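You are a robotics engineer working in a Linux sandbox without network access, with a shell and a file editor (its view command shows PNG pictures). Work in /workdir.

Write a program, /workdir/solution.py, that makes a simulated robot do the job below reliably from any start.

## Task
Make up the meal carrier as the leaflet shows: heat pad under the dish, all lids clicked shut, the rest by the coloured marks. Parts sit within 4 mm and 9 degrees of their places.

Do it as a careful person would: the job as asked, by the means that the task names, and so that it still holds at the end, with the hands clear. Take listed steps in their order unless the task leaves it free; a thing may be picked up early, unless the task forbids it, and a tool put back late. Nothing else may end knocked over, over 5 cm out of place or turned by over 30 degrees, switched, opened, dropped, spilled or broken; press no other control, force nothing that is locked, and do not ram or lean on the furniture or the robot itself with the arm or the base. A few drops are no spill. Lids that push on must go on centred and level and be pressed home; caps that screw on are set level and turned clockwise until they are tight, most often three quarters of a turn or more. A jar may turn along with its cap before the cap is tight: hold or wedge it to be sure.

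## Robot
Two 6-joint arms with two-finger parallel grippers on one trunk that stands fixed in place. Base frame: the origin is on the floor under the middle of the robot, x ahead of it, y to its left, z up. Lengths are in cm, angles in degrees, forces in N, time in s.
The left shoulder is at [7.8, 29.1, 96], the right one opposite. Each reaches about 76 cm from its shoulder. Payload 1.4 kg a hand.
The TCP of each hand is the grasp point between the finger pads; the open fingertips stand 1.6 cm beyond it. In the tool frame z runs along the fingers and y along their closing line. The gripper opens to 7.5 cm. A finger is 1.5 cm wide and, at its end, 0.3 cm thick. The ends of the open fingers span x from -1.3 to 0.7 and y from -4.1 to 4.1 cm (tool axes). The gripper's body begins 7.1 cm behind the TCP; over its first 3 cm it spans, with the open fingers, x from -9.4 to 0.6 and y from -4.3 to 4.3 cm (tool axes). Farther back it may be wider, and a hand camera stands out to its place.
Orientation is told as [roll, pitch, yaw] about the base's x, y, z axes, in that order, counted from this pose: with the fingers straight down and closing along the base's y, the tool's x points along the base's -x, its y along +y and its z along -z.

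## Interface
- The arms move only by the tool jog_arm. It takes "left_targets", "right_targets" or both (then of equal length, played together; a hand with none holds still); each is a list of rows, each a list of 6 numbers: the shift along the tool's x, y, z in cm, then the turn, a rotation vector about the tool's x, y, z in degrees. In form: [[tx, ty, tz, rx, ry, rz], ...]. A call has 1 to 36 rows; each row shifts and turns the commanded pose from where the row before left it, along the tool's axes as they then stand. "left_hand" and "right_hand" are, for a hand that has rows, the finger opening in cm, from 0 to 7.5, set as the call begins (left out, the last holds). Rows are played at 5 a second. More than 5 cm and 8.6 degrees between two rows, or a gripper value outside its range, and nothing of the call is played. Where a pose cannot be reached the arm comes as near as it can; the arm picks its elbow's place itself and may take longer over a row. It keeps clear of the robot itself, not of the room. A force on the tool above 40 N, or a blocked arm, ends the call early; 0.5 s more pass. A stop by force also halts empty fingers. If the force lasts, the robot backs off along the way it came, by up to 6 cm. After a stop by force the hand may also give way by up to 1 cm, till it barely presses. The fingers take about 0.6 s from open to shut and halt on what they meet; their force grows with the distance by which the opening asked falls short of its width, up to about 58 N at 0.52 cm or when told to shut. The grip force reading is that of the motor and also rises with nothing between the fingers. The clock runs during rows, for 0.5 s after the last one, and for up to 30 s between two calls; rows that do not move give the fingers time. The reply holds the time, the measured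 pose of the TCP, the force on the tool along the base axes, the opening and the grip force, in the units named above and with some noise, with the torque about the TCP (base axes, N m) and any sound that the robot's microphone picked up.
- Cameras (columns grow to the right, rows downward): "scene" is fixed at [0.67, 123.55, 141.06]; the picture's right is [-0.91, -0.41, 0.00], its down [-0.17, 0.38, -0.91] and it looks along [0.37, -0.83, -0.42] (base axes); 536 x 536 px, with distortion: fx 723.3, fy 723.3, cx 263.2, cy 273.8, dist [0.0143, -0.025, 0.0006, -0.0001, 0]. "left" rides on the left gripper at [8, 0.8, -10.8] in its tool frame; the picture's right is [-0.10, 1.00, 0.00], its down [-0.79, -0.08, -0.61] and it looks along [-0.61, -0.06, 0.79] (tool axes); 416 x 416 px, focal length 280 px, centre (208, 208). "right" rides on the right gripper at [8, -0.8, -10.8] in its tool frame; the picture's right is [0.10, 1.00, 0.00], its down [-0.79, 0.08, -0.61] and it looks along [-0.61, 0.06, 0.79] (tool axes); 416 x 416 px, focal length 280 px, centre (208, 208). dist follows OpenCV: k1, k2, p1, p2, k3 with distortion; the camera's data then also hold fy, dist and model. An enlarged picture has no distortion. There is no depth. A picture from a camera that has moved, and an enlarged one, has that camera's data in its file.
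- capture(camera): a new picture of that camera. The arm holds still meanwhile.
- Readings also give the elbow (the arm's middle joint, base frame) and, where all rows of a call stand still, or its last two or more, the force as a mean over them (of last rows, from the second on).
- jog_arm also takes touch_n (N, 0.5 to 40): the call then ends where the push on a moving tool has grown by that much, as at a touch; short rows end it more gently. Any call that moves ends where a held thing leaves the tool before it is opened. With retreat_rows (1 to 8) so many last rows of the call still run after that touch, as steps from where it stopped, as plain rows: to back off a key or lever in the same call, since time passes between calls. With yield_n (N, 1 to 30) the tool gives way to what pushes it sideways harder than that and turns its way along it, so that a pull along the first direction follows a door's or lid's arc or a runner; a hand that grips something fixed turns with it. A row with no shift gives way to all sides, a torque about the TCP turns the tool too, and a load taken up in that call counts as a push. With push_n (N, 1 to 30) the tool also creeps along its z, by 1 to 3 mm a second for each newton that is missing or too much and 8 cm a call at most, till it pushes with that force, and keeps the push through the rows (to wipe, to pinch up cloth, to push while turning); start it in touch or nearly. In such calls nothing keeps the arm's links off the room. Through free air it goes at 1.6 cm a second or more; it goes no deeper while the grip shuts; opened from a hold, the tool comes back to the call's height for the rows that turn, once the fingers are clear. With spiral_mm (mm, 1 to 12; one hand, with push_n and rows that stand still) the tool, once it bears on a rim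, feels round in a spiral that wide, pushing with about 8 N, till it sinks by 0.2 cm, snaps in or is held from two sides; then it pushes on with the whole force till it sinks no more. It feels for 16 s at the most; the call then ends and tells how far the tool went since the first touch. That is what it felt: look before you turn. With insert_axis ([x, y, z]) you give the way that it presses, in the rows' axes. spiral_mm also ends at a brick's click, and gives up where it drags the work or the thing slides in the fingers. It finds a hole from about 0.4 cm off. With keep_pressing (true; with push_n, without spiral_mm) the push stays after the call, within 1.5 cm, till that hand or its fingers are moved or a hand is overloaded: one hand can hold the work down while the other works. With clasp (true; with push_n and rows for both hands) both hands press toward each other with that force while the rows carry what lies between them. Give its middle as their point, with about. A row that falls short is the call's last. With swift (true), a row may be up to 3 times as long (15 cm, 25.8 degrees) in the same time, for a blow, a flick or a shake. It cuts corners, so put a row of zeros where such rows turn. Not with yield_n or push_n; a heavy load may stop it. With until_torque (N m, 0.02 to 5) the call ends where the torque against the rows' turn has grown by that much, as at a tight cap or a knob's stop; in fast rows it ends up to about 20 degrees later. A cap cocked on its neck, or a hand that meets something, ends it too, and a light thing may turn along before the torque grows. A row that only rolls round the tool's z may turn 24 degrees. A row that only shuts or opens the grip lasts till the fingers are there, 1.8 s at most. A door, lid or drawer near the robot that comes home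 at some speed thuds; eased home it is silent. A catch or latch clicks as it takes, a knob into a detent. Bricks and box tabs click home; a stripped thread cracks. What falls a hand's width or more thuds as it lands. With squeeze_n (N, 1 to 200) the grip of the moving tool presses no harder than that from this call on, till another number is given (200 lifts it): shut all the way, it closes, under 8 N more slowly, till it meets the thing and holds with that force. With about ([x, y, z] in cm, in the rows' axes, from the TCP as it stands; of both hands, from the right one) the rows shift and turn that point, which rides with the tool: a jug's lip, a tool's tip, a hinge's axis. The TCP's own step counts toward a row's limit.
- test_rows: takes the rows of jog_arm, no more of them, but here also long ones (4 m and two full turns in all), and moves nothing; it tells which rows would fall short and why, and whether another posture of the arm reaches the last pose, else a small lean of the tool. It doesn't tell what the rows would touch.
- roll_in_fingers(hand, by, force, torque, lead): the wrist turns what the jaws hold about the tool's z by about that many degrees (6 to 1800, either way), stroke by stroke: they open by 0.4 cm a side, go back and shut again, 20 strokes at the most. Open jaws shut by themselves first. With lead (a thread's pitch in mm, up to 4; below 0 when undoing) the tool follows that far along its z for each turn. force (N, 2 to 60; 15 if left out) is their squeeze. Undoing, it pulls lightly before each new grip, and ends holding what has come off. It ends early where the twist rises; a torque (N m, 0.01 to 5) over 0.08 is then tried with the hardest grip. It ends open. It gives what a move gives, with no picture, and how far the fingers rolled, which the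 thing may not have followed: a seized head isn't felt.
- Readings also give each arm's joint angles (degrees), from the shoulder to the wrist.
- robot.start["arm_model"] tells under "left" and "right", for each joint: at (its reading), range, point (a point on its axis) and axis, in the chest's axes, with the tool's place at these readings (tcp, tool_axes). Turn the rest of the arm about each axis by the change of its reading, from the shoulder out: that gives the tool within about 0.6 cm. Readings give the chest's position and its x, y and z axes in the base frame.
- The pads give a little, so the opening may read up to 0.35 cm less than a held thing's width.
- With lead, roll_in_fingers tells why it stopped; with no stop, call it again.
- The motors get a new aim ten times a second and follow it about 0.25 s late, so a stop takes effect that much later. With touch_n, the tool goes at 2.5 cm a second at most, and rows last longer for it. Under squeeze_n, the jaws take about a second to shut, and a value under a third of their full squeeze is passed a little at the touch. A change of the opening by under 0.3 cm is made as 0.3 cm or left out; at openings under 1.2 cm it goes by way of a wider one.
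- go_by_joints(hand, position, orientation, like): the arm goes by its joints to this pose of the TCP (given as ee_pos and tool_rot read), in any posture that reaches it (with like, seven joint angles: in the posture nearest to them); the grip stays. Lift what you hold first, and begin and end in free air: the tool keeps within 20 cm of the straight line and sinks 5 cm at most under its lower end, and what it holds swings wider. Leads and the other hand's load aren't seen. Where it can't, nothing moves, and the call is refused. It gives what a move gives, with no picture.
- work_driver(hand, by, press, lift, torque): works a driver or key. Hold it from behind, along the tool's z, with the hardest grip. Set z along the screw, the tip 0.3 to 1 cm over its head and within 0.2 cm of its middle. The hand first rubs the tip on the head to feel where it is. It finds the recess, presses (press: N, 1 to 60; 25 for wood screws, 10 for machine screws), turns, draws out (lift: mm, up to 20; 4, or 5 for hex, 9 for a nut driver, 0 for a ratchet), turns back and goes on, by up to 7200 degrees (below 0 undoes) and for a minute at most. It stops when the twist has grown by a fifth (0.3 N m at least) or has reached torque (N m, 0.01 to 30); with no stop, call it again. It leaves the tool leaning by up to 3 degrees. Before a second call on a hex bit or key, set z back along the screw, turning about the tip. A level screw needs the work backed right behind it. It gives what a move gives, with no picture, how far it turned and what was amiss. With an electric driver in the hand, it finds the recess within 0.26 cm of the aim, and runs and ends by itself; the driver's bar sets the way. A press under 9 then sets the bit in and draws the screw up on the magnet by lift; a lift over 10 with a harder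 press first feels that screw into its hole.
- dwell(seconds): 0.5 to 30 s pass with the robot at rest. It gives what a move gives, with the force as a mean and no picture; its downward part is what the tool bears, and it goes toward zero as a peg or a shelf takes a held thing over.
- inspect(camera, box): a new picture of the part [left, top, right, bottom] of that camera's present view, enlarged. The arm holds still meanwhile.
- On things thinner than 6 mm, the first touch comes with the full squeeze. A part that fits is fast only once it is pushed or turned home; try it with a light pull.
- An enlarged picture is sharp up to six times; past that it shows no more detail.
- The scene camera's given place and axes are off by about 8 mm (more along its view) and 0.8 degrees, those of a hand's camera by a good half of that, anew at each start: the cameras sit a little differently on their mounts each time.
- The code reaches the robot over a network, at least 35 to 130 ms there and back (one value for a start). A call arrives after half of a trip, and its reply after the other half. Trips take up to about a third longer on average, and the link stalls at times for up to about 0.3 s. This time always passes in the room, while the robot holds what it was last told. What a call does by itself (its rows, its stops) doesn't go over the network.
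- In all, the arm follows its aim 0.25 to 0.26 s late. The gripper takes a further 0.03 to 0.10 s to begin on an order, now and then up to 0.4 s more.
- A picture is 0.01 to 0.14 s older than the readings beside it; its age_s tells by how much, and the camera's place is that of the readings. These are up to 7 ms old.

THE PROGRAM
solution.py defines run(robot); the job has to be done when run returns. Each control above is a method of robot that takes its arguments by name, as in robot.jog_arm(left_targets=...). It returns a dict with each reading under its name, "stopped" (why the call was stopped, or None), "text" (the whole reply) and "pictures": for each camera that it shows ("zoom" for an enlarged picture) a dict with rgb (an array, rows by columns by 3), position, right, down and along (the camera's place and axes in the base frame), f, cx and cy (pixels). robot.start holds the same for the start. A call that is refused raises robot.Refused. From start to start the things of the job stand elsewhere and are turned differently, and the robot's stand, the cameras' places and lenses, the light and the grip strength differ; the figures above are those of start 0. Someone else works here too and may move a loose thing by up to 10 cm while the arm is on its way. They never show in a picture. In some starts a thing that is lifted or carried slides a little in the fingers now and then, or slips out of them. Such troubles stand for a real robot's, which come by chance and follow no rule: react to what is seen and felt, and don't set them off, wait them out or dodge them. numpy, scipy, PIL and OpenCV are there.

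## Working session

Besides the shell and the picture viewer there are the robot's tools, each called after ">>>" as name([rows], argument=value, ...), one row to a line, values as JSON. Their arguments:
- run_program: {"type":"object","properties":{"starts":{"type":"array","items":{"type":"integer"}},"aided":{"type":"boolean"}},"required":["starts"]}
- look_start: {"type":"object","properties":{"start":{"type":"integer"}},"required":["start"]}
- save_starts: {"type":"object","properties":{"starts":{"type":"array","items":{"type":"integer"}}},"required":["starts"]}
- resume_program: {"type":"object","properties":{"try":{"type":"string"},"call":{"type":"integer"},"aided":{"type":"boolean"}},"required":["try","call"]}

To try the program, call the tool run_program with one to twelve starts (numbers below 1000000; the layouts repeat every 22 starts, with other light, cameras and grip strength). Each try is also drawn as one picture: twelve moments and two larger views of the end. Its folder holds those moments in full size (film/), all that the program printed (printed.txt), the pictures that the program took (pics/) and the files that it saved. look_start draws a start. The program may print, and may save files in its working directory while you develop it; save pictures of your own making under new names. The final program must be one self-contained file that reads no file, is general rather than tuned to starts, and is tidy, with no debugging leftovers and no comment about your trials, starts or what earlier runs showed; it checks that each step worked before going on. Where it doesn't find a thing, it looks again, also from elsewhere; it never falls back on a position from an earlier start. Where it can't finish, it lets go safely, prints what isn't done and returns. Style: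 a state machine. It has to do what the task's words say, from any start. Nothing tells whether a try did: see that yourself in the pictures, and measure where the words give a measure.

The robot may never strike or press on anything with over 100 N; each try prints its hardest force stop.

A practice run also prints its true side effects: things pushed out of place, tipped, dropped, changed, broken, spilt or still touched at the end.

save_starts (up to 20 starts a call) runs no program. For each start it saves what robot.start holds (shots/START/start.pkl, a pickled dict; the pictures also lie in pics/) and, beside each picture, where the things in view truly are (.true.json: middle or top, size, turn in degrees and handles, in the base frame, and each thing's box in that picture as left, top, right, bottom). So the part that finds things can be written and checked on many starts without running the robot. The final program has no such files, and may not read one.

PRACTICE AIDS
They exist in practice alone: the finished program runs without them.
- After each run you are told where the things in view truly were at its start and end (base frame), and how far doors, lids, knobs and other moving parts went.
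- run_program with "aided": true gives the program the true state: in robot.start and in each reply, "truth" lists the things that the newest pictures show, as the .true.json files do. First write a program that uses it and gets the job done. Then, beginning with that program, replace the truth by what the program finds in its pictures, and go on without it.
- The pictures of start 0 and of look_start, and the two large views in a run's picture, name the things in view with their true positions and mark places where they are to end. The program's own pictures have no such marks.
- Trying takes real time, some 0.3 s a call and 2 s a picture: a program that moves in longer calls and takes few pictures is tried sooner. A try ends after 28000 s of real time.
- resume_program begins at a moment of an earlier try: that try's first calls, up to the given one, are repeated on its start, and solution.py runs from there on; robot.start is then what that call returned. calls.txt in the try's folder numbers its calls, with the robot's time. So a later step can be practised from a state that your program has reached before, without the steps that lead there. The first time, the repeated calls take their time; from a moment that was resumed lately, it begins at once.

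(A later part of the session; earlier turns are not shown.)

View /workdir/pics/m.png

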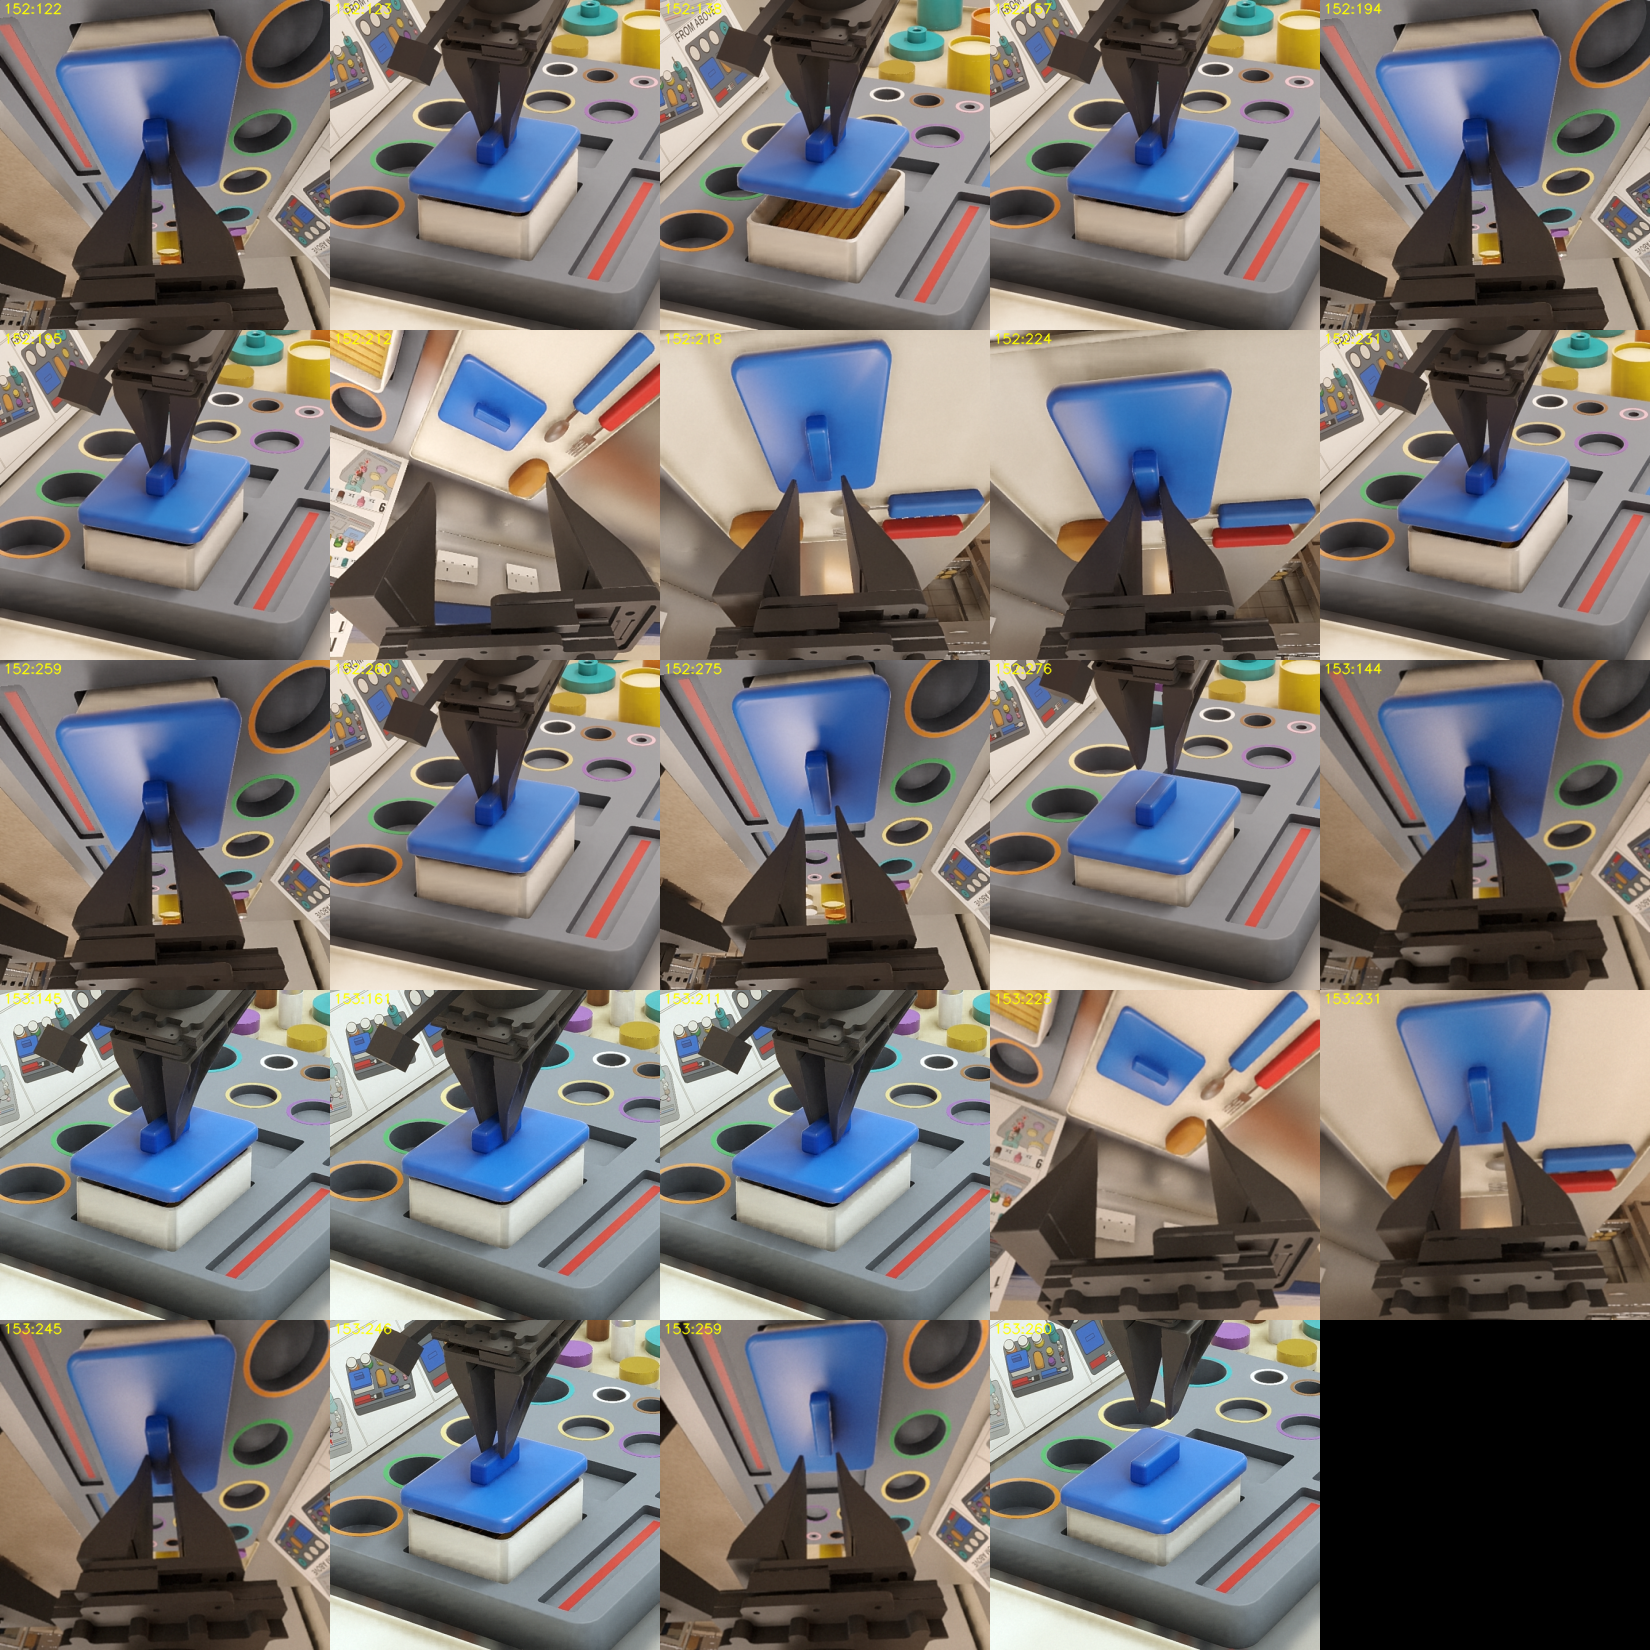

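```bash
cd /workdir && cat harness.py; cat rollonly.py; cat src/f_arm.py
```

```text
import sys,pickle,time,os,traceback,re,json
sys.path.insert(0,'/workdir')
import build
from build import *
np.set_printoptions(precision=2,suppress=True,linewidth=200)
class Proxy:
    def __init__(s,r,n=0): s.r=r;s.n=n;s.start=r.start;s.Refused=r.Refused;s.log=[];s.t=0
    def __getattr__(s,k):
        f=getattr(s.r,k)
        def g(**kw):
            s.n+=1;rep=f(**kw);s.t=rep.get('time_s',s.t)
            for p in rep.get('pictures',{}).values(): p['call']=s.n
            s.log.append((s.n,k,kw,{a:b for a,b in rep.items() if a!='pictures'}))
            if k not in('capture','inspect'):
                extra=[l for l in rep['text'].split('\n') if not re.match(r'(left_|right_|time_s|chest |left joints|right joints)',l) and l.strip()]
                if rep.get('stopped') or extra: print('   !',s.n,rep.get('stopped'),extra)
            return rep
        return g
FITS=[];P=None
_vi=View.__init__
def vi(s,picture,pose,balance): _vi(s,picture,pose,balance);s.call=picture.get('call');s.balance=balance;s.pic=picture
View.__init__=vi
_fi=Fit.__init__
def fi(s,thing,guess,cov,views,others=(),*a,**k):
    _fi(s,thing,guess,cov,views,others,*a,**k)
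    if not QUIET[0]: note(s,thing,guess,views,others)
def locate(thing,guess,cov,views,others):
    old=QUIET[0];QUIET[0]=True;s=_lo(thing,guess,cov,views,others);QUIET[0]=old
    if not old: note(s,thing,guess,views,others)
    return s
_lo=build.locate;build.locate=locate
def note(s,thing,guess,views,others):
    for v in views:
        FITS.append(dict(call=v.call,name=thing.name,pose=s.pose,guess=guess,view=v.pose,hits=s.hits,count=s.count,balance=v.balance,free=np.packbits(v.free>.5),others=[(o.name,o.pose) for o in others if o is not thing]))
        if not os.path.exists(f'v{v.call}.pkl'): pickle.dump(dict(v.pic,rgb=cv2.imencode('.png',v.pic['rgb'])[1]),open(f'v{v.call}.pkl','wb'))
    if thing.name=='carrier' and (s.count<40 or s.quality>.7 and np.abs(difference(s.pose,guess)[:3]).max()<.2): return
    v=views[0] if views else None
    print(f'   fit@{v.call if v else 0} {thing.name} {s.hits}/{s.count} d',difference(s.pose,guess),'' if thing.name=='carrier' else f'at {s.pose[:3,3]} lean {lean_of(s.pose):.1f}')
Fit.__init__=fi
QUIET=[False]
def quiet(cls,name):
    f=getattr(cls,name)
    def g(*a,**k):
        old=QUIET[0];QUIET[0]=True
        try: return f(*a,**k)
        finally: QUIET[0]=old
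    setattr(cls,name,g)
quiet(World,'claim');quiet(World,'confirm');quiet(World,'calibrate')
_se=Arm.settle
def se(s,carried,goal,tol,*a,**k):
    n=P.n;m0=difference(goal,s.tool@carried);r=_se(s,carried,goal,tol,*a,**k);m=difference(goal,s.tool@carried);print(f'   settle {P.n-n} calls',m0[:3],'->',np.r_[m[:2]+m[2]*s.slant(carried)[0][:2],m[2:]]);return r
Arm.settle=se
_ri=Arm.rise
def ri(s,h,*a,**k):
    t=s.tool;r=_ri(s,h,*a,**k);print(f'   rise {h:.2f} ->',difference(s.tool@TIP,t@TIP)[:3],'F',s.force.round(0),'w',s.width);return r
Arm.rise=ri
_cr=Arm.creep
def cr(s,carried,goal,*a,**k):
    t=s.tool@carried;r=_cr(s,carried,goal,*a,**k);print(f'   creep from',difference(t,goal)[:3],'to',difference(s.tool@carried,goal)[:3],'z %.2f'%(s.tool@carried)[2,3],'F',s.force.round(0));return r
Arm.creep=cr
DROP=dict(parts={},job=None,state=None)
_pl=Joints.play
def pl(s,commands,grip=None,**o):
    job=DROP['job']
    if job and job.part and job.held is not None and DROP['state']=='carry' and job.part.name in DROP['parts'] and len(commands)>8:
        share=DROP['parts'].pop(job.part.name);commands=list(commands);k=int(2+share*(len(commands)-5));w=s.width
        _pl(s,commands[:k]);t=s.tool@job.held;print('   FORCED DROP',job.part.name,'at',t[:3,3])
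        _pl(s,commands[k:k+3],grip=min(w+1.5,7.5));_pl(s,[s.command]*4,grip=0);raise Interrupted('forced drop')
    return _pl(s,commands,grip,**o)
Joints.play=pl
_cf=World.claim_fallen
def cf(s,part,views,place):
    t=time.time();r=_cf(s,part,views,place)
    print(f'   fallen {part.name} at',place,[v.call for v in views],f'merit {r[0]:.3f}','' if r[1] is None else f'{apply(r[1],part.tint.middle)} lean {lean_of(r[1]):.0f} axis {r[1][:3,2]}',f'{time.time()-t:.0f}s')
    if r[1] is not None:
        for v in views: FITS.append(dict(call=v.call,name=part.name,pose=r[1],guess=r[1],view=v.pose,hits=0,count=0,balance=v.balance,free=np.packbits(v.free>.5),others=[(o.name,o.pose) for o in s.things()]))
    return r
World.claim_fallen=cf
def save(job,name):
    for a in job.world.arms+[job.world.side]: a.robot=None
    rb=getattr(job,'robot',None);job.robot=None
    pickle.dump((job,name),open(f'ck{P.n}.pkl','wb'));job.robot=rb
    for a in job.world.arms+[job.world.side]: a.robot=P
def go(robot,resume=None,stop=None,prepare=None,drops=None):
    global P
    t0=time.time();real=sys.stdout;sys.stdout=open('log.txt','w')
    if isinstance(resume,list):
        def off(c):
            j=pickle.load(open(f'/workdir/runs/{c[0]}/ck{c[1]}.pkl','rb'))[0]
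            if 'left_ee_pos' not in robot.start: return 0
            return sum(np.abs(a.kin.forward(a.motors)[:3,3]-robot.start[a.hand+'_ee_pos']).sum() for a in j.world.arms)
        resume=min(resume,key=off)
    if resume:
        job,name=pickle.load(open(f'/workdir/runs/{resume[0]}/ck{resume[1]}.pkl','rb'));P=Proxy(robot,resume[1]);job.robot=P
        for a in job.world.arms+[job.world.side]: a.robot=P
        fresh=make_parts(job.world.carrier)
        job.world.leaflet.head=None;job.world.leaflet.least_merit=.04;job.world.leaflet.aliases=[np.eye(4)]
        for t,q in [(job.world.carrier,make_carrier())]+[(t,make_tray()) for t in job.world.trays]+[(p.stand,q.stand) for p,q in zip(job.world.parts,fresh) if p.stand]:
            vars(t).update({k:v for k,v in vars(q).items() if k!='pose'})
        for p,q in zip(job.world.parts,fresh):
            for k,v in vars(q).items():
                if k not in('pose','done','tries','host','stand','snapped','last_place','stops','misses','squeezed') or not hasattr(p,k): setattr(p,k,v)
        state=getattr(job,name)
        for k,v in dict(stops=0,failures=0,surveyed=True,reviews=0,source=None).items(): vars(job).setdefault(k,v)
    else: P=Proxy(robot);job=Job(P);state=job.survey
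    if prepare: state=prepare(job,state) or state
    try:
        while state:
            name=state.__name__
            if name!='survey': save(job,name)
            if stop and stop(job,name): break
            if name!='choose': print(f'[{P.n} t={P.t:.0f} r={time.time()-t0:.0f}] {name} {job.part.name if job.part else ""}',flush=True)
            DROP.update(job=job,state=name)
            if drops: DROP['parts']=drops
            try: state=state()
            except Unfinished as e:
                if drops is None: raise
                print('   SKIPPED',e);bad=[job.part];job.reviews=9
                for p in job.world.parts:
                    if p in bad or p.host in bad: p.done=True;bad.append(p)
                state=job.choose
            except Interrupted as e: print('   INTERRUPTED',e);state=job.recover
            if name=='choose' and state and state.__name__=='approach':
                T=job.transfer;g=T.grip;print(f'== {job.part.name} try {job.part.tries} {T.arm.hand} cost {T.cost:.2f} tilt {180-lean_of(g.pose):.0f} src lean {lean_of(job.part.pose):.0f} twist {g.twist} lean {g.lean} depth {T.depth:.1f} sag',T.arm.sag,T.arm.friction)
    except Exception as e:
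        if isinstance(e,Unfinished): print('UNFINISHED',e)
        else: traceback.print_exc(file=sys.stdout)
    finally:
        pickle.dump((FITS,P.log),open('log.pkl','wb'));end=f'END {P.n} {P.t} {time.time()-t0:.0f} tries {"".join(str(p.tries) for p in job.world.parts)} not done {sum(not p.done for p in job.world.parts)}'
        print(end);sys.stdout.close();sys.stdout=real;print(end,[l.strip()[:150] for l in open('log.txt') if l.startswith('UNFIN') or 'SKIPPED' in l or 'Error' in l])
import sys;sys.path.insert(0,'/workdir')
import harness
def stop(job,name):
    if job.surveyed:
        for p in job.world.parts:
            if p.name!='roll': p.done=True
    return all(p.done for p in job.world.parts)
def run(robot): harness.go(robot,stop=stop)

class Arm(Joints):
    """An arm that knows where its hand truly is.

    A Kalman filter, fed by the carrier's edges in the hand camera's pictures, holds what
    the readings miss: offsets, gains and sag of the joints, the place of the arm's base
    in the world, that of the fingers on the wrist, and a rest that is valid near the last picture.
    """
    BASE, HAND, LOCAL, STRETCH = slice(15, 21), slice(21, 27), slice(27, 33), slice(33, 39)
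    DOUBT = np.array([2.5] * 6 + [0.15] * 6 + [0.5] * 3 + [3, 3, 3, 0.1, 0.1, 5]
                     + [0.06, 0.06, 0.06, 0.4, 0.4, 0.4] + [0.07, 0.07, 0.07, 0.15, 0.15, 0.15] + [0.5] * 6)

    def __init__(self, robot, hand):
        super().__init__(robot, hand)
        self.given_mount = inverse(read_pose(robot.start, hand)) @ camera_pose(robot.start["pictures"][hand])
        self.mount = self.given_mount
        self.side = 1 if hand == "left" else -1
        self.base = np.eye(4)
        start = read_pose(robot.start, hand)
        self.rest = start if self.side * start[1, 3] > 35 else hand_pose((26, self.side * 29, 104), 0, 20)
        self.partner = None
        self.errors = np.zeros(len(self.DOUBT))
        self.covariance = np.diag(self.DOUBT ** 2)
        self.seen_at = self.q
        self.picture, self.balance = None, np.ones(3)

    def kept(self, q):
        return math.exp(-np.linalg.norm(q - self.seen_at) / 20)

    def tool_at(self, q, errors=None):
        """The true pose of the TCP in the world at these joint angles."""
        errors = self.errors if errors is None else errors
        upper, fore, hand = np.sin(np.radians(np.cumsum(q[1:4]) - [0, self.kin.straight, 0]))
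        bent = q + errors[:6] + errors[6:12] * (q - [0, 45, 60, 55, 0, 0]) / 50
        bent[1:4] += errors[12:15] * [upper + fore - 1.7, fore - 1, hand - 0.35]
        stretch = np.maximum(np.array([32, 22]) - (q[ELBOW] - self.kin.straight), 0) / 10
        bent[:3] += errors[self.STRETCH].reshape(3, 2) @ stretch
        pose = nudged(np.eye(4), errors[self.BASE]) @ self.base @ self.kin.forward(bent)
        return nudged(pose, errors[self.LOCAL] * self.kept(q)) @ nudged(np.eye(4), errors[self.HAND])

    @property
    def tool(self):
        return self.tool_at(self.q)

    def solve(self, goal, rounds=4):
        nominal = inverse(self.base) @ goal
        for _ in range(rounds):
            q = self.kin.backward(nominal)
            nominal = self.kin.forward(q) @ inverse(self.tool_at(q)) @ goal
        return self.kin.backward(nominal)

    def nearest(self, goal):
        """The joint angles for the goal, which is drawn toward the shoulder if it is too far."""
        inward = (self.base @ self.kin.shoulder)[:2, 3] - goal[:2, 3]
        for step in np.linspace(0, 0.4, 60):
            q = self.solve(shift(*(step * inward)) @ goal, 2)
            if q[2] - self.kin.straight > 9:
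                break
        return self.kin.limited(self.solve(shift(*(step * inward)) @ goal), 3)

    def path(self, start, goal, speed):
        """Joint angles along a straight line that starts and ends gently, at about `speed` cm a row."""
        (first, from_yaw), (last, to_yaw) = (split_yaw(pose) for pose in (start, goal))
        step = difference(last, first)
        length = max(np.linalg.norm(step[:3]), np.linalg.norm(step[3:]) / 2, abs(to_yaw - from_yaw) / 2)
        shares = np.linspace(0, 1, int(1.2 * length / speed) + 3)[1:]
        path = []
        for share in shares - 0.08 * np.sin(2 * np.pi * shares):
            pose = nudged(first, share * step)
            path.append(self.nearest(nudged(pose, [0, 0, 0, 0, 0, from_yaw + share * (to_yaw - from_yaw)])))
        return path

    def move(self, goal, speed=3.0):
        self.follow(self.path(self.tool, goal, speed))

    def rise(self, height):
        self.move(shift(z=height) @ self.tool, 1.2)

    def joint_step(self, carried, goal, joints, turning=0.0):
        """The step of the given joints that brings a carried frame to the goal; its lean matters least."""
        weight = np.array([1, 1, 1, 0.03, 0.03, 0.002 + 0.017 * turning])
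        a = slopes(lambda q: self.tool_at(q) @ carried, self.q) * weight[:, None] * np.isin(range(6), joints)
        miss = difference(goal, self.tool @ carried) * weight
        return np.linalg.solve(a.T @ a + 1e-4 * np.eye(6), a.T @ miss)

    def slant(self, carried):
        """How a carried frame moves for each cm that the shoulder alone lowers it, and the shoulder's step for that."""
        motion = slopes(lambda q: self.tool_at(q) @ carried, self.q)[:3, SHOULDER]
        return motion / -motion[2], np.eye(6)[SHOULDER] / -motion[2]

    def settle(self, carried, goal, tolerance, heights, turning=0.0):
        """Brings a carried frame to within `heights` above the goal, and to where the shoulder alone would take
        it to the goal; says whether it came near. Its yaw is judged at the distance `turning`."""
        for attempt in range(13):
            way, _ = self.slant(carried)
            height = (self.tool @ carried)[2, 3] - goal[2, 3]
            level = heights[0] <= height <= heights[1]
            target = shift(*(-way * (height if level else np.mean(heights)))) @ goal
            miss = difference(target, self.tool @ carried)
            off = max(math.hypot(*miss[:2]), abs(math.radians(miss[5])) * turning)
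            askew = np.linalg.norm(miss[3:]) > (2 if turning else 4)
            if level and not askew and off < tolerance * (1 if attempt < 8 else 2):
                return True
            if askew or math.hypot(*miss[:2]) > 0.7 or abs(miss[2]) > 0.7:
                self.move(target @ inverse(carried), 1.0)
            elif level:
                step = self.joint_step(carried, target, WRIST + [SHOULDER], turning)
                self.tap(step * np.isin(range(6), WRIST))
            else:
                self.tap(self.joint_step(carried, target, WRIST + [SHOULDER], turning))
        return False

    def creep(self, carried, goal, turning=0.0):
        """A short move of a carried frame without the first joint; says how far it went up."""
        start = (self.tool @ carried)[2, 3]
        count = int(abs(goal[2, 3] - start) / 0.5) + 3
        step = self.joint_step(carried, goal, WRIST + [SHOULDER, ELBOW], turning)
        self.follow(np.linspace(self.q, self.q + step, count)[1:], learn=False)
        went = (self.tool @ carried)[2, 3] - start
        if went / (goal[2, 3] - start) > 0.5:
            self.learn()
        return went

    def press(self, carried, force):
        """Pushes straight down at a carried frame for a moment: each joint's command leads by its share of the load."""
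        levers = np.degrees(slopes(lambda q: self.tool_at(q) @ carried, self.q)[2]) / 100
        rest = self.relaxed(self.q, self.command)
        shares = np.r_[0.1:1:10j, 1, 1, 1, 0.7, 0.4, 0.2, 0, 0]
        self.play(rest - np.outer(shares, force * levers / self.STIFFNESS))

    def photograph(self):
        self.picture = self.robot.capture(camera=self.hand)["pictures"][self.hand]
        self.note(self.kin.backward(camera_pose(self.picture) @ inverse(self.given_mount)))
        kept = np.ones(len(self.errors))
        kept[self.LOCAL] = 0.9 * self.kept(self.q)
        self.errors *= kept
        self.covariance = self.covariance * np.outer(kept, kept) + np.diag((1 - kept ** 2) * self.DOUBT ** 2)
        self.seen_at = self.q
        return self.view()

    def view(self):
        """The last picture, with the camera's pose as it is known now."""
        view = View(self.picture, self.tool @ self.mount, self.balance)
        for piece in finger_pieces(self.width):
            view.cover(apply(self.tool, piece))
        return view

    def pieces(self):
        """The corners of convex pieces that cover the whole arm."""
        frame, joints = self.tool, apply(self.base, self.kin.skeleton(self.q))
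        ball = disc(None, 6, -5, 5).corners
        return ([apply(frame, piece) for piece in finger_pieces(self.width) + HAND_PIECES]
                + [np.vstack([start + ball, end + ball]) for start, end in zip(joints, joints[1:])])

    def rebase(self, change):
        """Takes over a change of the world frame."""
        known = nudged(np.eye(4), self.errors[self.BASE])
        self.base = inverse(known) @ change @ known @ self.base

    def register(self, view, carrier, others, reaches=(5, 3, 2, 2)):
        """Corrects the arm's model and the view's pose by the carrier's edges, if they fit."""
        frame = self.tool
        lever = -np.eye(6)
        lever[:3, 3:] = np.radians(np.cross(frame[:3, 3], np.eye(3)))
        effect = lever @ slopes(lambda errors: self.tool_at(self.q, errors), self.errors)
        expected = effect @ self.covariance @ effect.T
        fit = Fit(carrier, np.eye(4), expected, [view], others, reaches)
        if fit.hits >= 40 and fit.quality > 0.55:
            gain = self.covariance @ effect.T @ np.linalg.inv(expected)
            start, goal = self.errors, inverse(fit.pose) @ frame
            for _ in range(3):
                miss = lever @ difference(goal, self.tool) + effect @ (self.errors - start)
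                self.errors = start + gain @ miss
            self.covariance = self.covariance - gain @ (expected - fit.covariance) @ gain.T
            view.pose = self.tool @ self.mount
        return fit

    def find_fingers(self, pictures):
        """Measures where the camera sits on the hand; in the mean of the pictures only the fingers stay sharp."""
        mean = dict(pictures[0], rgb=np.mean([picture["rgb"] for picture in pictures], axis=0))
        view = View(mean, self.mount, np.ones(3))
        fit = Fit(make_fingers(), np.eye(4), spread(0.5, 0.5, 0.5, 0.4, 0.4, 0.4), [view],
                  reaches=(26, 18, 12, 8, 5, 3, 2, 2))
        if fit.quality > 0.6:
            self.mount = inverse(fit.pose) @ self.mount
        return fit.quality > 0.6


def hand_pose(position, yaw, tilt, lean=0.0):
    """With tilt the fingers point forward; lean turns their closing line out of the level."""
    return shift(*position) @ turn("z", yaw) @ turn("y", -tilt) @ turn("x", lean) @ FINGERS_DOWN


def split_yaw(pose):
    """A hand's pose turned back to yaw zero, and its yaw."""
    yaw = math.degrees(math.atan2(-pose[0, 1], pose[1, 1]))
    return nudged(pose, [0, 0, 0, 0, 0, -yaw]), yaw
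```

```bash
cd /workdir && sed -n '/^class Hold/,$p' src/b_shapes.py; cat src/g_plan.py
```

```text
class Hold:
    """A way to take a part: how wide it is there, where the fingertips meet it, the hand's yaws on it,
    and how far along the part they may go when the place itself is out of reach. A hold with a fall is
    deeper, and so safer, than the seat leaves room for: the part is let go that far above its seat."""

    def __init__(self, width, height, at=(0, 0), yaws=None, slide=0, fall=0):
        self.width, self.height, self.at, self.yaws, self.slide, self.fall = width, height, at, yaws, slide, fall


class Part(Thing):
    """A thing to be put in. Its seat is a pose on its host, and it goes in by `depth` to get there,
    the last `entry` of that with little room. A loose part is not centred by its seat."""

    def __init__(self, name, solids, lines, holds, squeeze, period=0, tint=None, loose=False):
        super().__init__(name, solids, lines, period, tint)
        self.holds, self.squeeze, self.squeezed, self.loose = holds, squeeze, self, loose
        self.host = self.seat = self.depth = self.entry = self.stand = self.last_place = None
        self.snaps = self.snapped = self.done = False
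        self.tries, self.misses, self.stops = 0, 0, []

    def belongings(self):
        return [self.host, self.stand] + self.host.belongings()

    def lose(self):
        self.last_place, self.pose, self.done = self.pose[:2, 3], None, False

    def in_seat(self):
        middle = shift(z=self.height / 2)
        miss = inverse(self.host.pose @ self.seat @ middle) @ self.pose @ middle
        yaw = math.remainder(yaw_of(miss), self.period) if self.period else 0
        centred = math.hypot(*miss[:2, 3]) < (0.27 if self.loose else 0.34)
        return centred and abs(miss[2, 3]) < 0.3 and max(lean_of(miss), abs(yaw)) < 6

    def within_seat(self, pose):
        """A measured pose of the seated part, drawn in to the play that it has there."""
        miss = (pose - self.host.pose @ self.seat)[:2, 3]
        return shift(*(miss * min(0.13 / (np.linalg.norm(miss) + 1e-9) - 1, 0))) @ pose

    def on(self, host, seat, depth, snaps=False):
        self.host, self.seat, self.depth, self.entry, self.snaps = host, seat, depth, depth, snaps
        return self

    def into(self, carrier, pocket=None, raised=0.0, yaw=0):
        _, at, *_, depth = {**ROUND_POCKETS, **OBLONG_POCKETS}[pocket or self.name]
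        return self.on(carrier, shift(*at, raised - depth) @ turn("z", yaw), depth - raised)


class Straw(Part):
    """A white tube that is known by its printed bands."""

    def __init__(self):
        middles = 1.1 + 1.6 * np.arange(8)
        bands = [ring(0.4, middle + side, (0, 0), *colours) for middle in middles
                 for side, colours in ((-0.35, (RED, WHITE)), (0.35, (WHITE, RED)))]
        super().__init__("straw", [disc(WHITE, 0.4, 0, 13.5)], bands, [Hold(0.8, 10.2)], 8,
                         tint=disc(RED, 0.4, 7.15, 7.85))
        self.spots, self.least_merit = np.outer(middles, (0, 0, 1)), 0.01
        self.aliases = [shift(z=1.6 * number) for number in range(-2, 3)]

    def shows(self, view):
        return view.specks()


GREY, DARK, WHITE = (118, 121, 130), (45, 46, 50), (215, 208, 199)
ORANGE, GREEN, YELLOW, TEAL = (200, 112, 42), (58, 135, 72), (195, 162, 42), (56, 135, 140)
GOLD, PURPLE, BROWN, PINK = (205, 178, 65), (132, 85, 155), (95, 60, 38), (205, 146, 157)
RED, BLUE, CRUST, PASTA = (185, 55, 50), (45, 88, 170), (165, 112, 55), (170, 132, 50)

# Round pockets: colour of the mark, place, radius of the hole, radii of the mark, depth.
ROUND_POCKETS = {
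    "soup pot": (ORANGE, (8.8, 13.5), 2.6, 2.6, 3.1, 2.2),
    "pea pot": (GREEN, (8.8, 5.3), 2.6, 2.6, 3.1, 2.2),
    "custard pot": (YELLOW, (8.8, -2.9), 2.6, 2.6, 3.1, 2.2),
    "cup": (TEAL, (8.8, -12.5), 2.6, 2.6, 3.1, 2.6),
    "butter": (GOLD, (1.8, -8.2), 1.9, 1.9, 2.3, 0.8),
    "jam": (PURPLE, (-3.8, -8.2), 1.9, 1.9, 2.3, 0.8),
    "salt": (WHITE, (3.0, -14.8), 1.2, 1.2, 1.6, 1.6),
    "pepper": (BROWN, (-0.8, -14.8), 1.2, 1.2, 1.6, 1.6),
    "peg": (PINK, (-4.8, -14.8), 0.45, 0.9, 1.3, 1.6),
}
# Oblong pockets: colour of the stripe on the floor, place, half sizes, depth.
OBLONG_POCKETS = {
    "dish": (None, (-1.0, 10.3), 4.4, 5.9, 3.0),
    "roll": (None, (-1.0, -0.7), 4.45, 2.7, 1.2),
    "fork": (RED, (-9.7, 8.8), 1.5, 8.1, 0.8),
    "spoon": (BLUE, (-9.7, -8.8), 1.5, 8.1, 0.8),
}
TABLE, TRAY_FLOOR = -3.6, -3.2


def make_carrier():
    hollows, lines = [], []
    for colour, at, hole, inner, outer, depth in ROUND_POCKETS.values():
        hollows.append(disc(None, hole, -depth, 5, at=at))
        lines += [ring(outer, 0, at, colour, GREY), ring(inner, 0, at, DARK if hole == inner else GREY, colour)]
    for stripe, at, half_x, half_y, depth in OBLONG_POCKETS.values():
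        hollows.append(block(None, half_x, half_y, 0.3, -depth, 5, at=at))
        lines.append(Line(half_x, half_y, 0.3, 0, at, DARK, GREY))
        if stripe:
            lines.append(Line(0.4, 7.5, 0.01, 0.03 - depth, at, stripe, GREY))
    x, y = OBLONG_POCKETS["dish"][1]
    ribs = [block(None, 0.17, 5.15, 0.01, -3, -2.6, at=(x + side, y)) for side in (-2.93, 2.93)]
    carrier = Thing("carrier", [block(None, 13, 18, 1.5, TABLE, 0, hollows=hollows)] + ribs, lines)
    carrier.pose = np.eye(4)
    return carrier


def make_leaflet():
    """The room that is kept free for the leaflet, which leans back behind the carrier."""
    leaflet = Thing("leaflet", [block(WHITE, 2, 21.5, 0.01, 0, 30, at=(2, 0))])
    leaflet.pose = shift(17.6, 0, TABLE) @ turn("y", 17)
    return leaflet


def make_tray():
    body = block(None, 15.55, 12.5, 1.0, 0, 1.0, hollows=[block(None, 15.2, 12.15, 0.7, TRAY_FLOOR - TABLE, 5)])
    return Thing("tray", [body], [Line(15.5, 12.45, 1.0, 1.0), Line(15.2, 12.15, 0.7, 0.8)], 180)


def make_pot(name, colour, height, inner, grip_height, filling=None):
    level = height - 0.5 if filling else 1
    body = Solid(colour, [(z, radius, radius, radius) for z, radius in ((0, 2.23), (0.23, 2.47), (height, 2.46))],
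                 hollows=[disc(None, inner, level, 99)])
    pot = Part(name, [body], [ring(inner, height, side=1)], [Hold(5, grip_height)], 14,
               tint=disc(colour, 2.4, 0, height))
    if filling:
        pot.lines.append(ring(inner, level, within=filling, without=np.multiply(colour, 0.5), side=-1))
        pot.colours.append(filling)
    return pot


def make_portion(name, colour):
    return Part(name, [cone(colour, 1.75, 1.8, 0.7, 1.9), cone(WHITE, 1.7, 1.75, 0, 0.7)], [ring(1.8, 1.9)],
                [Hold(3.6, 1.0)], 10)


def make_shaker(name, colour):
    return Part(name, [disc(colour, 1.06, 0, 3.55), disc(WHITE, 1.1, 3.55, 4.5, 0.3)], [ring(0.8, 4.5)],
                [Hold(2.2, 2.3)], 20)


def make_cutlery(name, colour, head):
    handle = block(colour, 4.65, 1.2, 0.55, 0, 2, 0.53, at=(-3.14, 0))
    part = Part(name, [handle, block(None, 3.1, 1.3, 1.0, 0.6, 1.4, at=(4.66, 0))], [],
                [Hold(2.4, 0.95, (-2.3, 0), (0, 180))], 30, 360, loose=True)
    part.head = Thing("head", [head, block(GREY, 1.1, 0.3, 0.01, 0.87, 1.13, at=(2.55, 0))], tint=part.solids[1])
    return part


def make_parts(carrier):
    """The parts in the order of the leaflet."""
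    pad = Part("heat pad", [block(RED, 2.5, 5.4, 0.53, 0, 1.6, 0.5)], [],
               [Hold(5, 0.5, yaws=(90,), slide=2.5)], 35, 180)
    pad.into(carrier, "dish").entry = 0.4
    walls = [Hold(0.26, 3.0, (4.12, 0), (-90, 90)), Hold(0.26, 3.0, (0, 5.62), (0, 180))]
    dish = Part("dish", [Basin()], [Line(3.99, 5.49, 0.5, 4.55, (0, 0), PASTA, WHITE, 1),
                                    Line(3.99, 5.49, 0.5, 2.5, (0, 0), PASTA, WHITE)],
                walls, 40, 180, block(PASTA, 3, 4.2, 1, 2.6, 3.4))
    dish.into(carrier, raised=pad.height)
    cover = Part("dish lid", [block(BLUE, 4.62, 6.11, 1.0, 0, 1.16, 0.45), block(WHITE, 0.6, 2.4, 0.1, 1.16, 2.83)],
                 [Line(0.6, 2.4, 0.1, 2.83)], [Hold(1.2, 1.4, yaws=(90,))], 40, 180)
    cover.on(dish, shift(z=dish.height - 0.68), 0.68, True)
    cup = make_pot("cup", TEAL, 8, 2.2, 5.0).into(carrier)
    pots = [make_pot(name, ROUND_POCKETS[name][0], 5, 2.3, 2.7, filling).into(carrier) for name, filling in
            (("custard pot", (215, 200, 130)), ("pea pot", (120, 170, 75)), ("soup pot", (215, 140, 65)))]
    spout = Part("cup lid", [disc(TEAL, 2.9, 0, 1.14), disc(WHITE, 1.0, 1.14, 2.33)],
                 [ring(2.9, 1.14), ring(1.0, 2.33), ring(0.58, 2.33, side=1)], [Hold(5.8, 0.2)], 30)
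    spout.on(cup, shift(z=cup.height - 0.75), 0.75, True)
    lids = [Part("snap lid", [disc(WHITE, 2.95, 0, 1.1, 0.12)], [ring(2.9, 1.05)], [Hold(5.9, 0.2)], 30)
            .on(pot, shift(z=pot.height - 0.7), 0.7, True) for pot in pots]
    straw = Straw().on(spout, shift(z=-6.8), 9.13)
    straw.stand = Thing("holder", [disc(WHITE, 1.1, 0, 3.5)], [ring(1.1, 3.5)], tint=disc(None, 0.4, 0, 13.5))
    flanks = [Hold(5, 0.8, yaws=(0,), fall=0.6), Hold(5, 1.4, yaws=(0,))]
    roll = Part("roll", [Loaf(CRUST, 4.25, 2.5)], [], flanks, 2.5, 180, loose=True).into(carrier)
    roll.squeezed = Thing("roll", [Loaf(CRUST, 4.25, 2.25)], period=180)
    pin = Solid(PINK, [(z, radius, radius, radius) for z, radius in ((0, 0.15), (0.38, 0.39), (1.6, 0.39))])
    peg = Part("peg", [disc(PINK, 0.9, 1.6, 3.4, 0.3), pin], [], [Hold(1.8, 1.9)], 25).into(carrier)
    peg.stand = Thing("holder", [disc(WHITE, 1.1, -0.2, 1.6)], tint=peg.tint)
    spoon = make_cutlery("spoon", BLUE, block(GREY, 2.03, 1.2, 1.2, 0.7, 1.3, 0.29, at=(5.7, 0)))
    fork = make_cutlery("fork", RED, block(GREY, 2.1, 1.08, 0.01, 0.87, 1.13, at=(5.7, 0)))
    return [pad, dish, cover, cup, *pots, spout, *lids, straw,
            make_portion("jam", PURPLE).into(carrier), make_portion("butter", GOLD).into(carrier), roll,
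            peg, make_shaker("pepper", BROWN).into(carrier), make_shaker("salt", WHITE).into(carrier),
            spoon.into(carrier, yaw=-90), fork.into(carrier, yaw=-90)]


# The outline that a hand's camera sees of a finger, y counted from its pad.
FINGER_OUTLINE = np.array([[0.76, 2.1, -4.7], [0.66, 0.73, -1.15], [0.66, 0.24, 1.59],
                           [0.54, 0.02, 1.62], [-0.63, -0.04, 1.4], [-4.37, 0.17, -2.8]])
# Cuts across a finger: z, from x to x, thickness.
FINGER_CUTS = np.array([[1.6, -0.7, 0.66, 0.28], [-1.15, -3.0, 0.7, 0.75],
                        [-4.7, -6.1, 0.8, 2.15], [-6.9, -9.9, 0.8, 2.5]])
OPEN = 7.5


def finger_pieces(width):
    """The corners of convex pieces that cover both fingers and their rail, in the tool frame."""
    pieces = [np.array([(x, y, z) for x in (-9.9, 0.9) for y in (-6.5, 6.5) for z in (-6.8, -9)])]
    for side in (1, -1):
        for cuts in zip(FINGER_CUTS, FINGER_CUTS[1:]):
            pieces.append(np.array([(x, side * (width / 2 + y), z) for z, back, front, thick in cuts
                                    for x in (back, front) for y in (0, thick)]))
    return pieces


# The corners of the gripper's body and of its camera's bracket.
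HAND_PIECES = [np.array([(x, y, z) for x in xs for y in (-half, half) for z in zs])
               for xs, half, zs in (((-8.6, 0), 4, (-9, -26)), ((0, 11), 2, (-10.5, -14.5)))]


def make_fingers():
    lines = []
    for side in (1, -1):
        corners = (FINGER_OUTLINE + (0, OPEN / 2, 0)) * (1, side, 1)
        for start, end, count in zip(corners, corners[1:], (24, 20, 3, 3, 24)):
            line = ring(1, 0, within=DARK, without=GREY)
            line.points = np.linspace(start, end, count + 4)[2:-2]
            line.directions = np.tile(side * (end - start) / np.linalg.norm(end - start), (count, 1))
            lines.append(line)
    return Thing("fingers", [], lines)


# ---------------------------------------------------------------- planning

@lru_cache(maxsize=None)
def hand_cloud(opening):
    """Balls (x, y, z, radius) that cover the hand, in the tool frame."""
    balls = []
    for z in np.r_[1.6:-2:-0.45, -2.5:-7:-0.8]:
        back, front, thick = (np.interp(-z, -FINGER_CUTS[:, 0], FINGER_CUTS[:, k]) for k in (1, 2, 3))
        for x in np.linspace(back, front, int((front - back) / 0.8) + 2):
            balls += [(x, side * (opening / 2 + y), z, 0.05 * max(-z, 0)) for side in (1, -1) for y in (0, thick)]
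    rail = max(4.3, opening / 2 + 2.6)
    for x in np.linspace(-9.9, 0.9, 9):
        balls += [(x, y, -6.8, 0.6) for y in np.linspace(-rail, rail, 9)] + [(x, y, -9, 0.6) for y in (-rail, rail)]
    balls += [(-4.4, 0, z, 4.2) for z in range(-12, -24, -3)]
    balls += [(x, 0, -12.9, 2.2) for x in (1, 3, 5, 7)] + [(9.2, y, -12.4, 2.1) for y in (-0.9, 0.9)]
    return np.array(balls)


def thing_cloud(thing, pose):
    """Balls that cover a thing which has the given pose."""
    rims = [np.linspace(solid.corners[:52:3], solid.corners[-52::3], int(solid.high - solid.low) + 2)
            for solid in thing.solids if not isinstance(solid, Loaf)] or [thing.solids[0].corners[::5]]
    points = apply(pose, np.vstack([rim.reshape(-1, 3) for rim in rims]))
    return np.c_[points, np.zeros(len(points))]


def gaps(balls, pose, things):
    """How far the balls, carried by the pose, are from the table and from each solid near them."""
    points, radii = apply(pose, balls[:, :3]), balls[:, 3]
    result = [np.min(points[:, 2] - radii) - TABLE]
    for thing in things:
        near = np.linalg.norm(points - thing.pose[:3, 3], axis=1) - radii < thing.bound + 2
        if near.any():
            local = apply(inverse(thing.pose), points[near])
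            result += [np.min(solid.distance(local) - radii[near]) for solid in thing.solids]
    return np.array(result)


SLIDE = 1.0  # room for a load that slides down in the fingers


def route(arm, goal, things, load=None):
    """The lowest clear way of the hand and its load to the goal: up, across and down."""
    start, balls = arm.tool, hand_cloud(round(arm.width + 0.4, 1))
    if load is not None:
        sunk = load - np.r_[SLIDE * start[2, :3], 0]
        balls = np.vstack([balls, load, sunk])
    for level in np.arange(min(start[2, 3], goal[2, 3], 22), 24, 1.5):
        first, last = (shift(z=max(level - pose[2, 3], 0)) @ pose for pose in (start, goal))
        across = arm.path(first, last, 3.0)
        ends = [arm.nearest(first)] + across
        probes = ends + [(a + b) / 2 for a, b in zip(ends, across)]
        if all(gaps(balls, arm.tool_at(q), things).min() > 1.3 for q in probes):
            break
    up = arm.path(start, first, 2.0) if first[2, 3] > start[2, 3] + 0.1 else []
    down = arm.path(last, goal, 2.0) if last[2, 3] > goal[2, 3] + 0.1 else []
    return up + across + down


TIP = shift(0.3, 0, 1.6)
OUT_OF_REACH = 1000  # the cost from which on a move is not made


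class Grip:
    """The TCP's pose on a part, with the cost of its oddities. A twist turns the part as the fingers shut."""

    def __init__(self, hold, yaw, tilt, best_tilt, twist=0, lean=0, slide=0):
        self.hold, self.twist, self.lean = hold, twist, lean
        height = hold.height + 0.36 * math.sin(math.radians(tilt)) + 0.015 * abs(lean)
        place = apply(turn("z", yaw), (slide, 0, height)) + (*hold.at, 0)
        self.pose = hand_pose(place, yaw - twist, tilt, lean) @ inverse(TIP)
        self.settled = hand_pose(place, yaw, tilt, lean) @ inverse(TIP)
        self.opening = min(hold.width / math.cos(math.radians(twist)) + 0.04 * abs(twist) + 1.7, OPEN - 0.1)
        self.cost = ((tilt - best_tilt) / 45) ** 2 + (twist / 12) ** 2 + abs(lean) / 10 + abs(slide) / 8 - hold.fall


def grips(part, source, target):
    """The grips to choose from. A toppled part is taken from near its top to stand it up, else from above."""
    best_tilts = (110, -70) if is_toppled(target) else (55,) if is_toppled(source) else (20,)
    for hold, best_tilt in itertools.product(part.holds, best_tilts):
        past_axis = is_toppled(source) * np.sign(best_tilt) * min(hold.width / 2 - 0.45, 0.4)
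        for yaw, tilt in itertools.product(hold.yaws or (0,), range(best_tilt - 20, best_tilt + 26, 5)):
            yield Grip(hold, yaw, tilt, best_tilt, slide=past_axis)
            if hold.slide and tilt >= best_tilt:
                for twist, lean in itertools.product(range(-25, 26, 5), (-8, 0, 8)):
                    yield Grip(hold, yaw, tilt, best_tilt, twist, lean, hold.slide)


def turns(part):
    """The turns after which the part looks the same."""
    return [turn("z", yaw) for yaw in range(0, 360, part.period or 10)]


def pose_cost(arm, tool, opening, things, depth):
    """How awkward a pose of the hand is: near the end of its reach, twisted, or close to things.
    Where a part goes in by some depth, the arm has to be well bent to move finely."""
    q = arm.solve(tool, 1)
    margins = arm.kin.margin(q), arm.kin.margin(arm.solve(shift(z=depth + 3 if depth else 5) @ tool, 1))
    margin = min(margins)
    if margin < 2:
        return 2 * OUT_OF_REACH - sum(margins)
    crowding = np.exp(-np.maximum(gaps(hand_cloud(round(opening, 1)), tool, things), -2) / 0.3).sum()
    crowding += math.exp((16 - np.linalg.norm((tool - arm.base @ arm.partner.rest)[:2, 3])) / 2.5)
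    stretch = math.exp((34 + arm.kin.straight - q[ELBOW]) / 6) if depth else 0
    return 1.5 * math.exp(-margin / 7) + (q[4] / 60) ** 2 + (q[5] / 200) ** 2 + 2 * crowding + stretch


def best_turn(arm, part, pose, grip_pose, opening, things, depth=0):
    """Of the part's like poses, the one that suits the hand best, with its cost."""
    things = [thing for thing in things if np.linalg.norm(thing.pose[:2, 3] - pose[:2, 3]) < thing.bound + 22]
    outward = pose[:2, 3] - (arm.base @ arm.kin.shoulder)[:2, 3]
    options = [(math.inf, pose)]
    for like in turns(part):
        tool = pose @ like @ grip_pose
        if (tool[1, 1] * outward[0] - tool[0, 1] * outward[1]) / np.linalg.norm(outward) > -0.5:
            options.append((pose_cost(arm, tool, opening, things, depth), pose @ like))
    return min(options, key=lambda option: option[0])


class Transfer:
    """The best way for one arm to take a part from one pose to another."""

    def __init__(self, arm, part, source, target, things, depth):
        self.arm, self.cost, self.fall = arm, OUT_OF_REACH, 0
        standing = copy.copy(part)
        standing.pose = source
        for grip in sorted(grips(part, source, target), key=lambda grip: grip.cost):
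            if grip.cost > self.cost:
                break
            take, _ = best_turn(arm, part, source, grip.pose, grip.opening, things + [standing])
            if grip.cost + take < self.cost:
                fall, opening = min(grip.hold.fall, depth), grip.hold.width + 0.8
                put, _ = best_turn(arm, part, shift(z=fall) @ target, grip.settled, opening, things, depth)
                if grip.cost + take + put < self.cost:
                    self.cost, self.grip, self.fall = grip.cost + take + put, grip, fall
        self.target, self.depth = shift(z=self.fall) @ target, depth - self.fall
        self.entry = min(depth, part.entry) - self.fall
```

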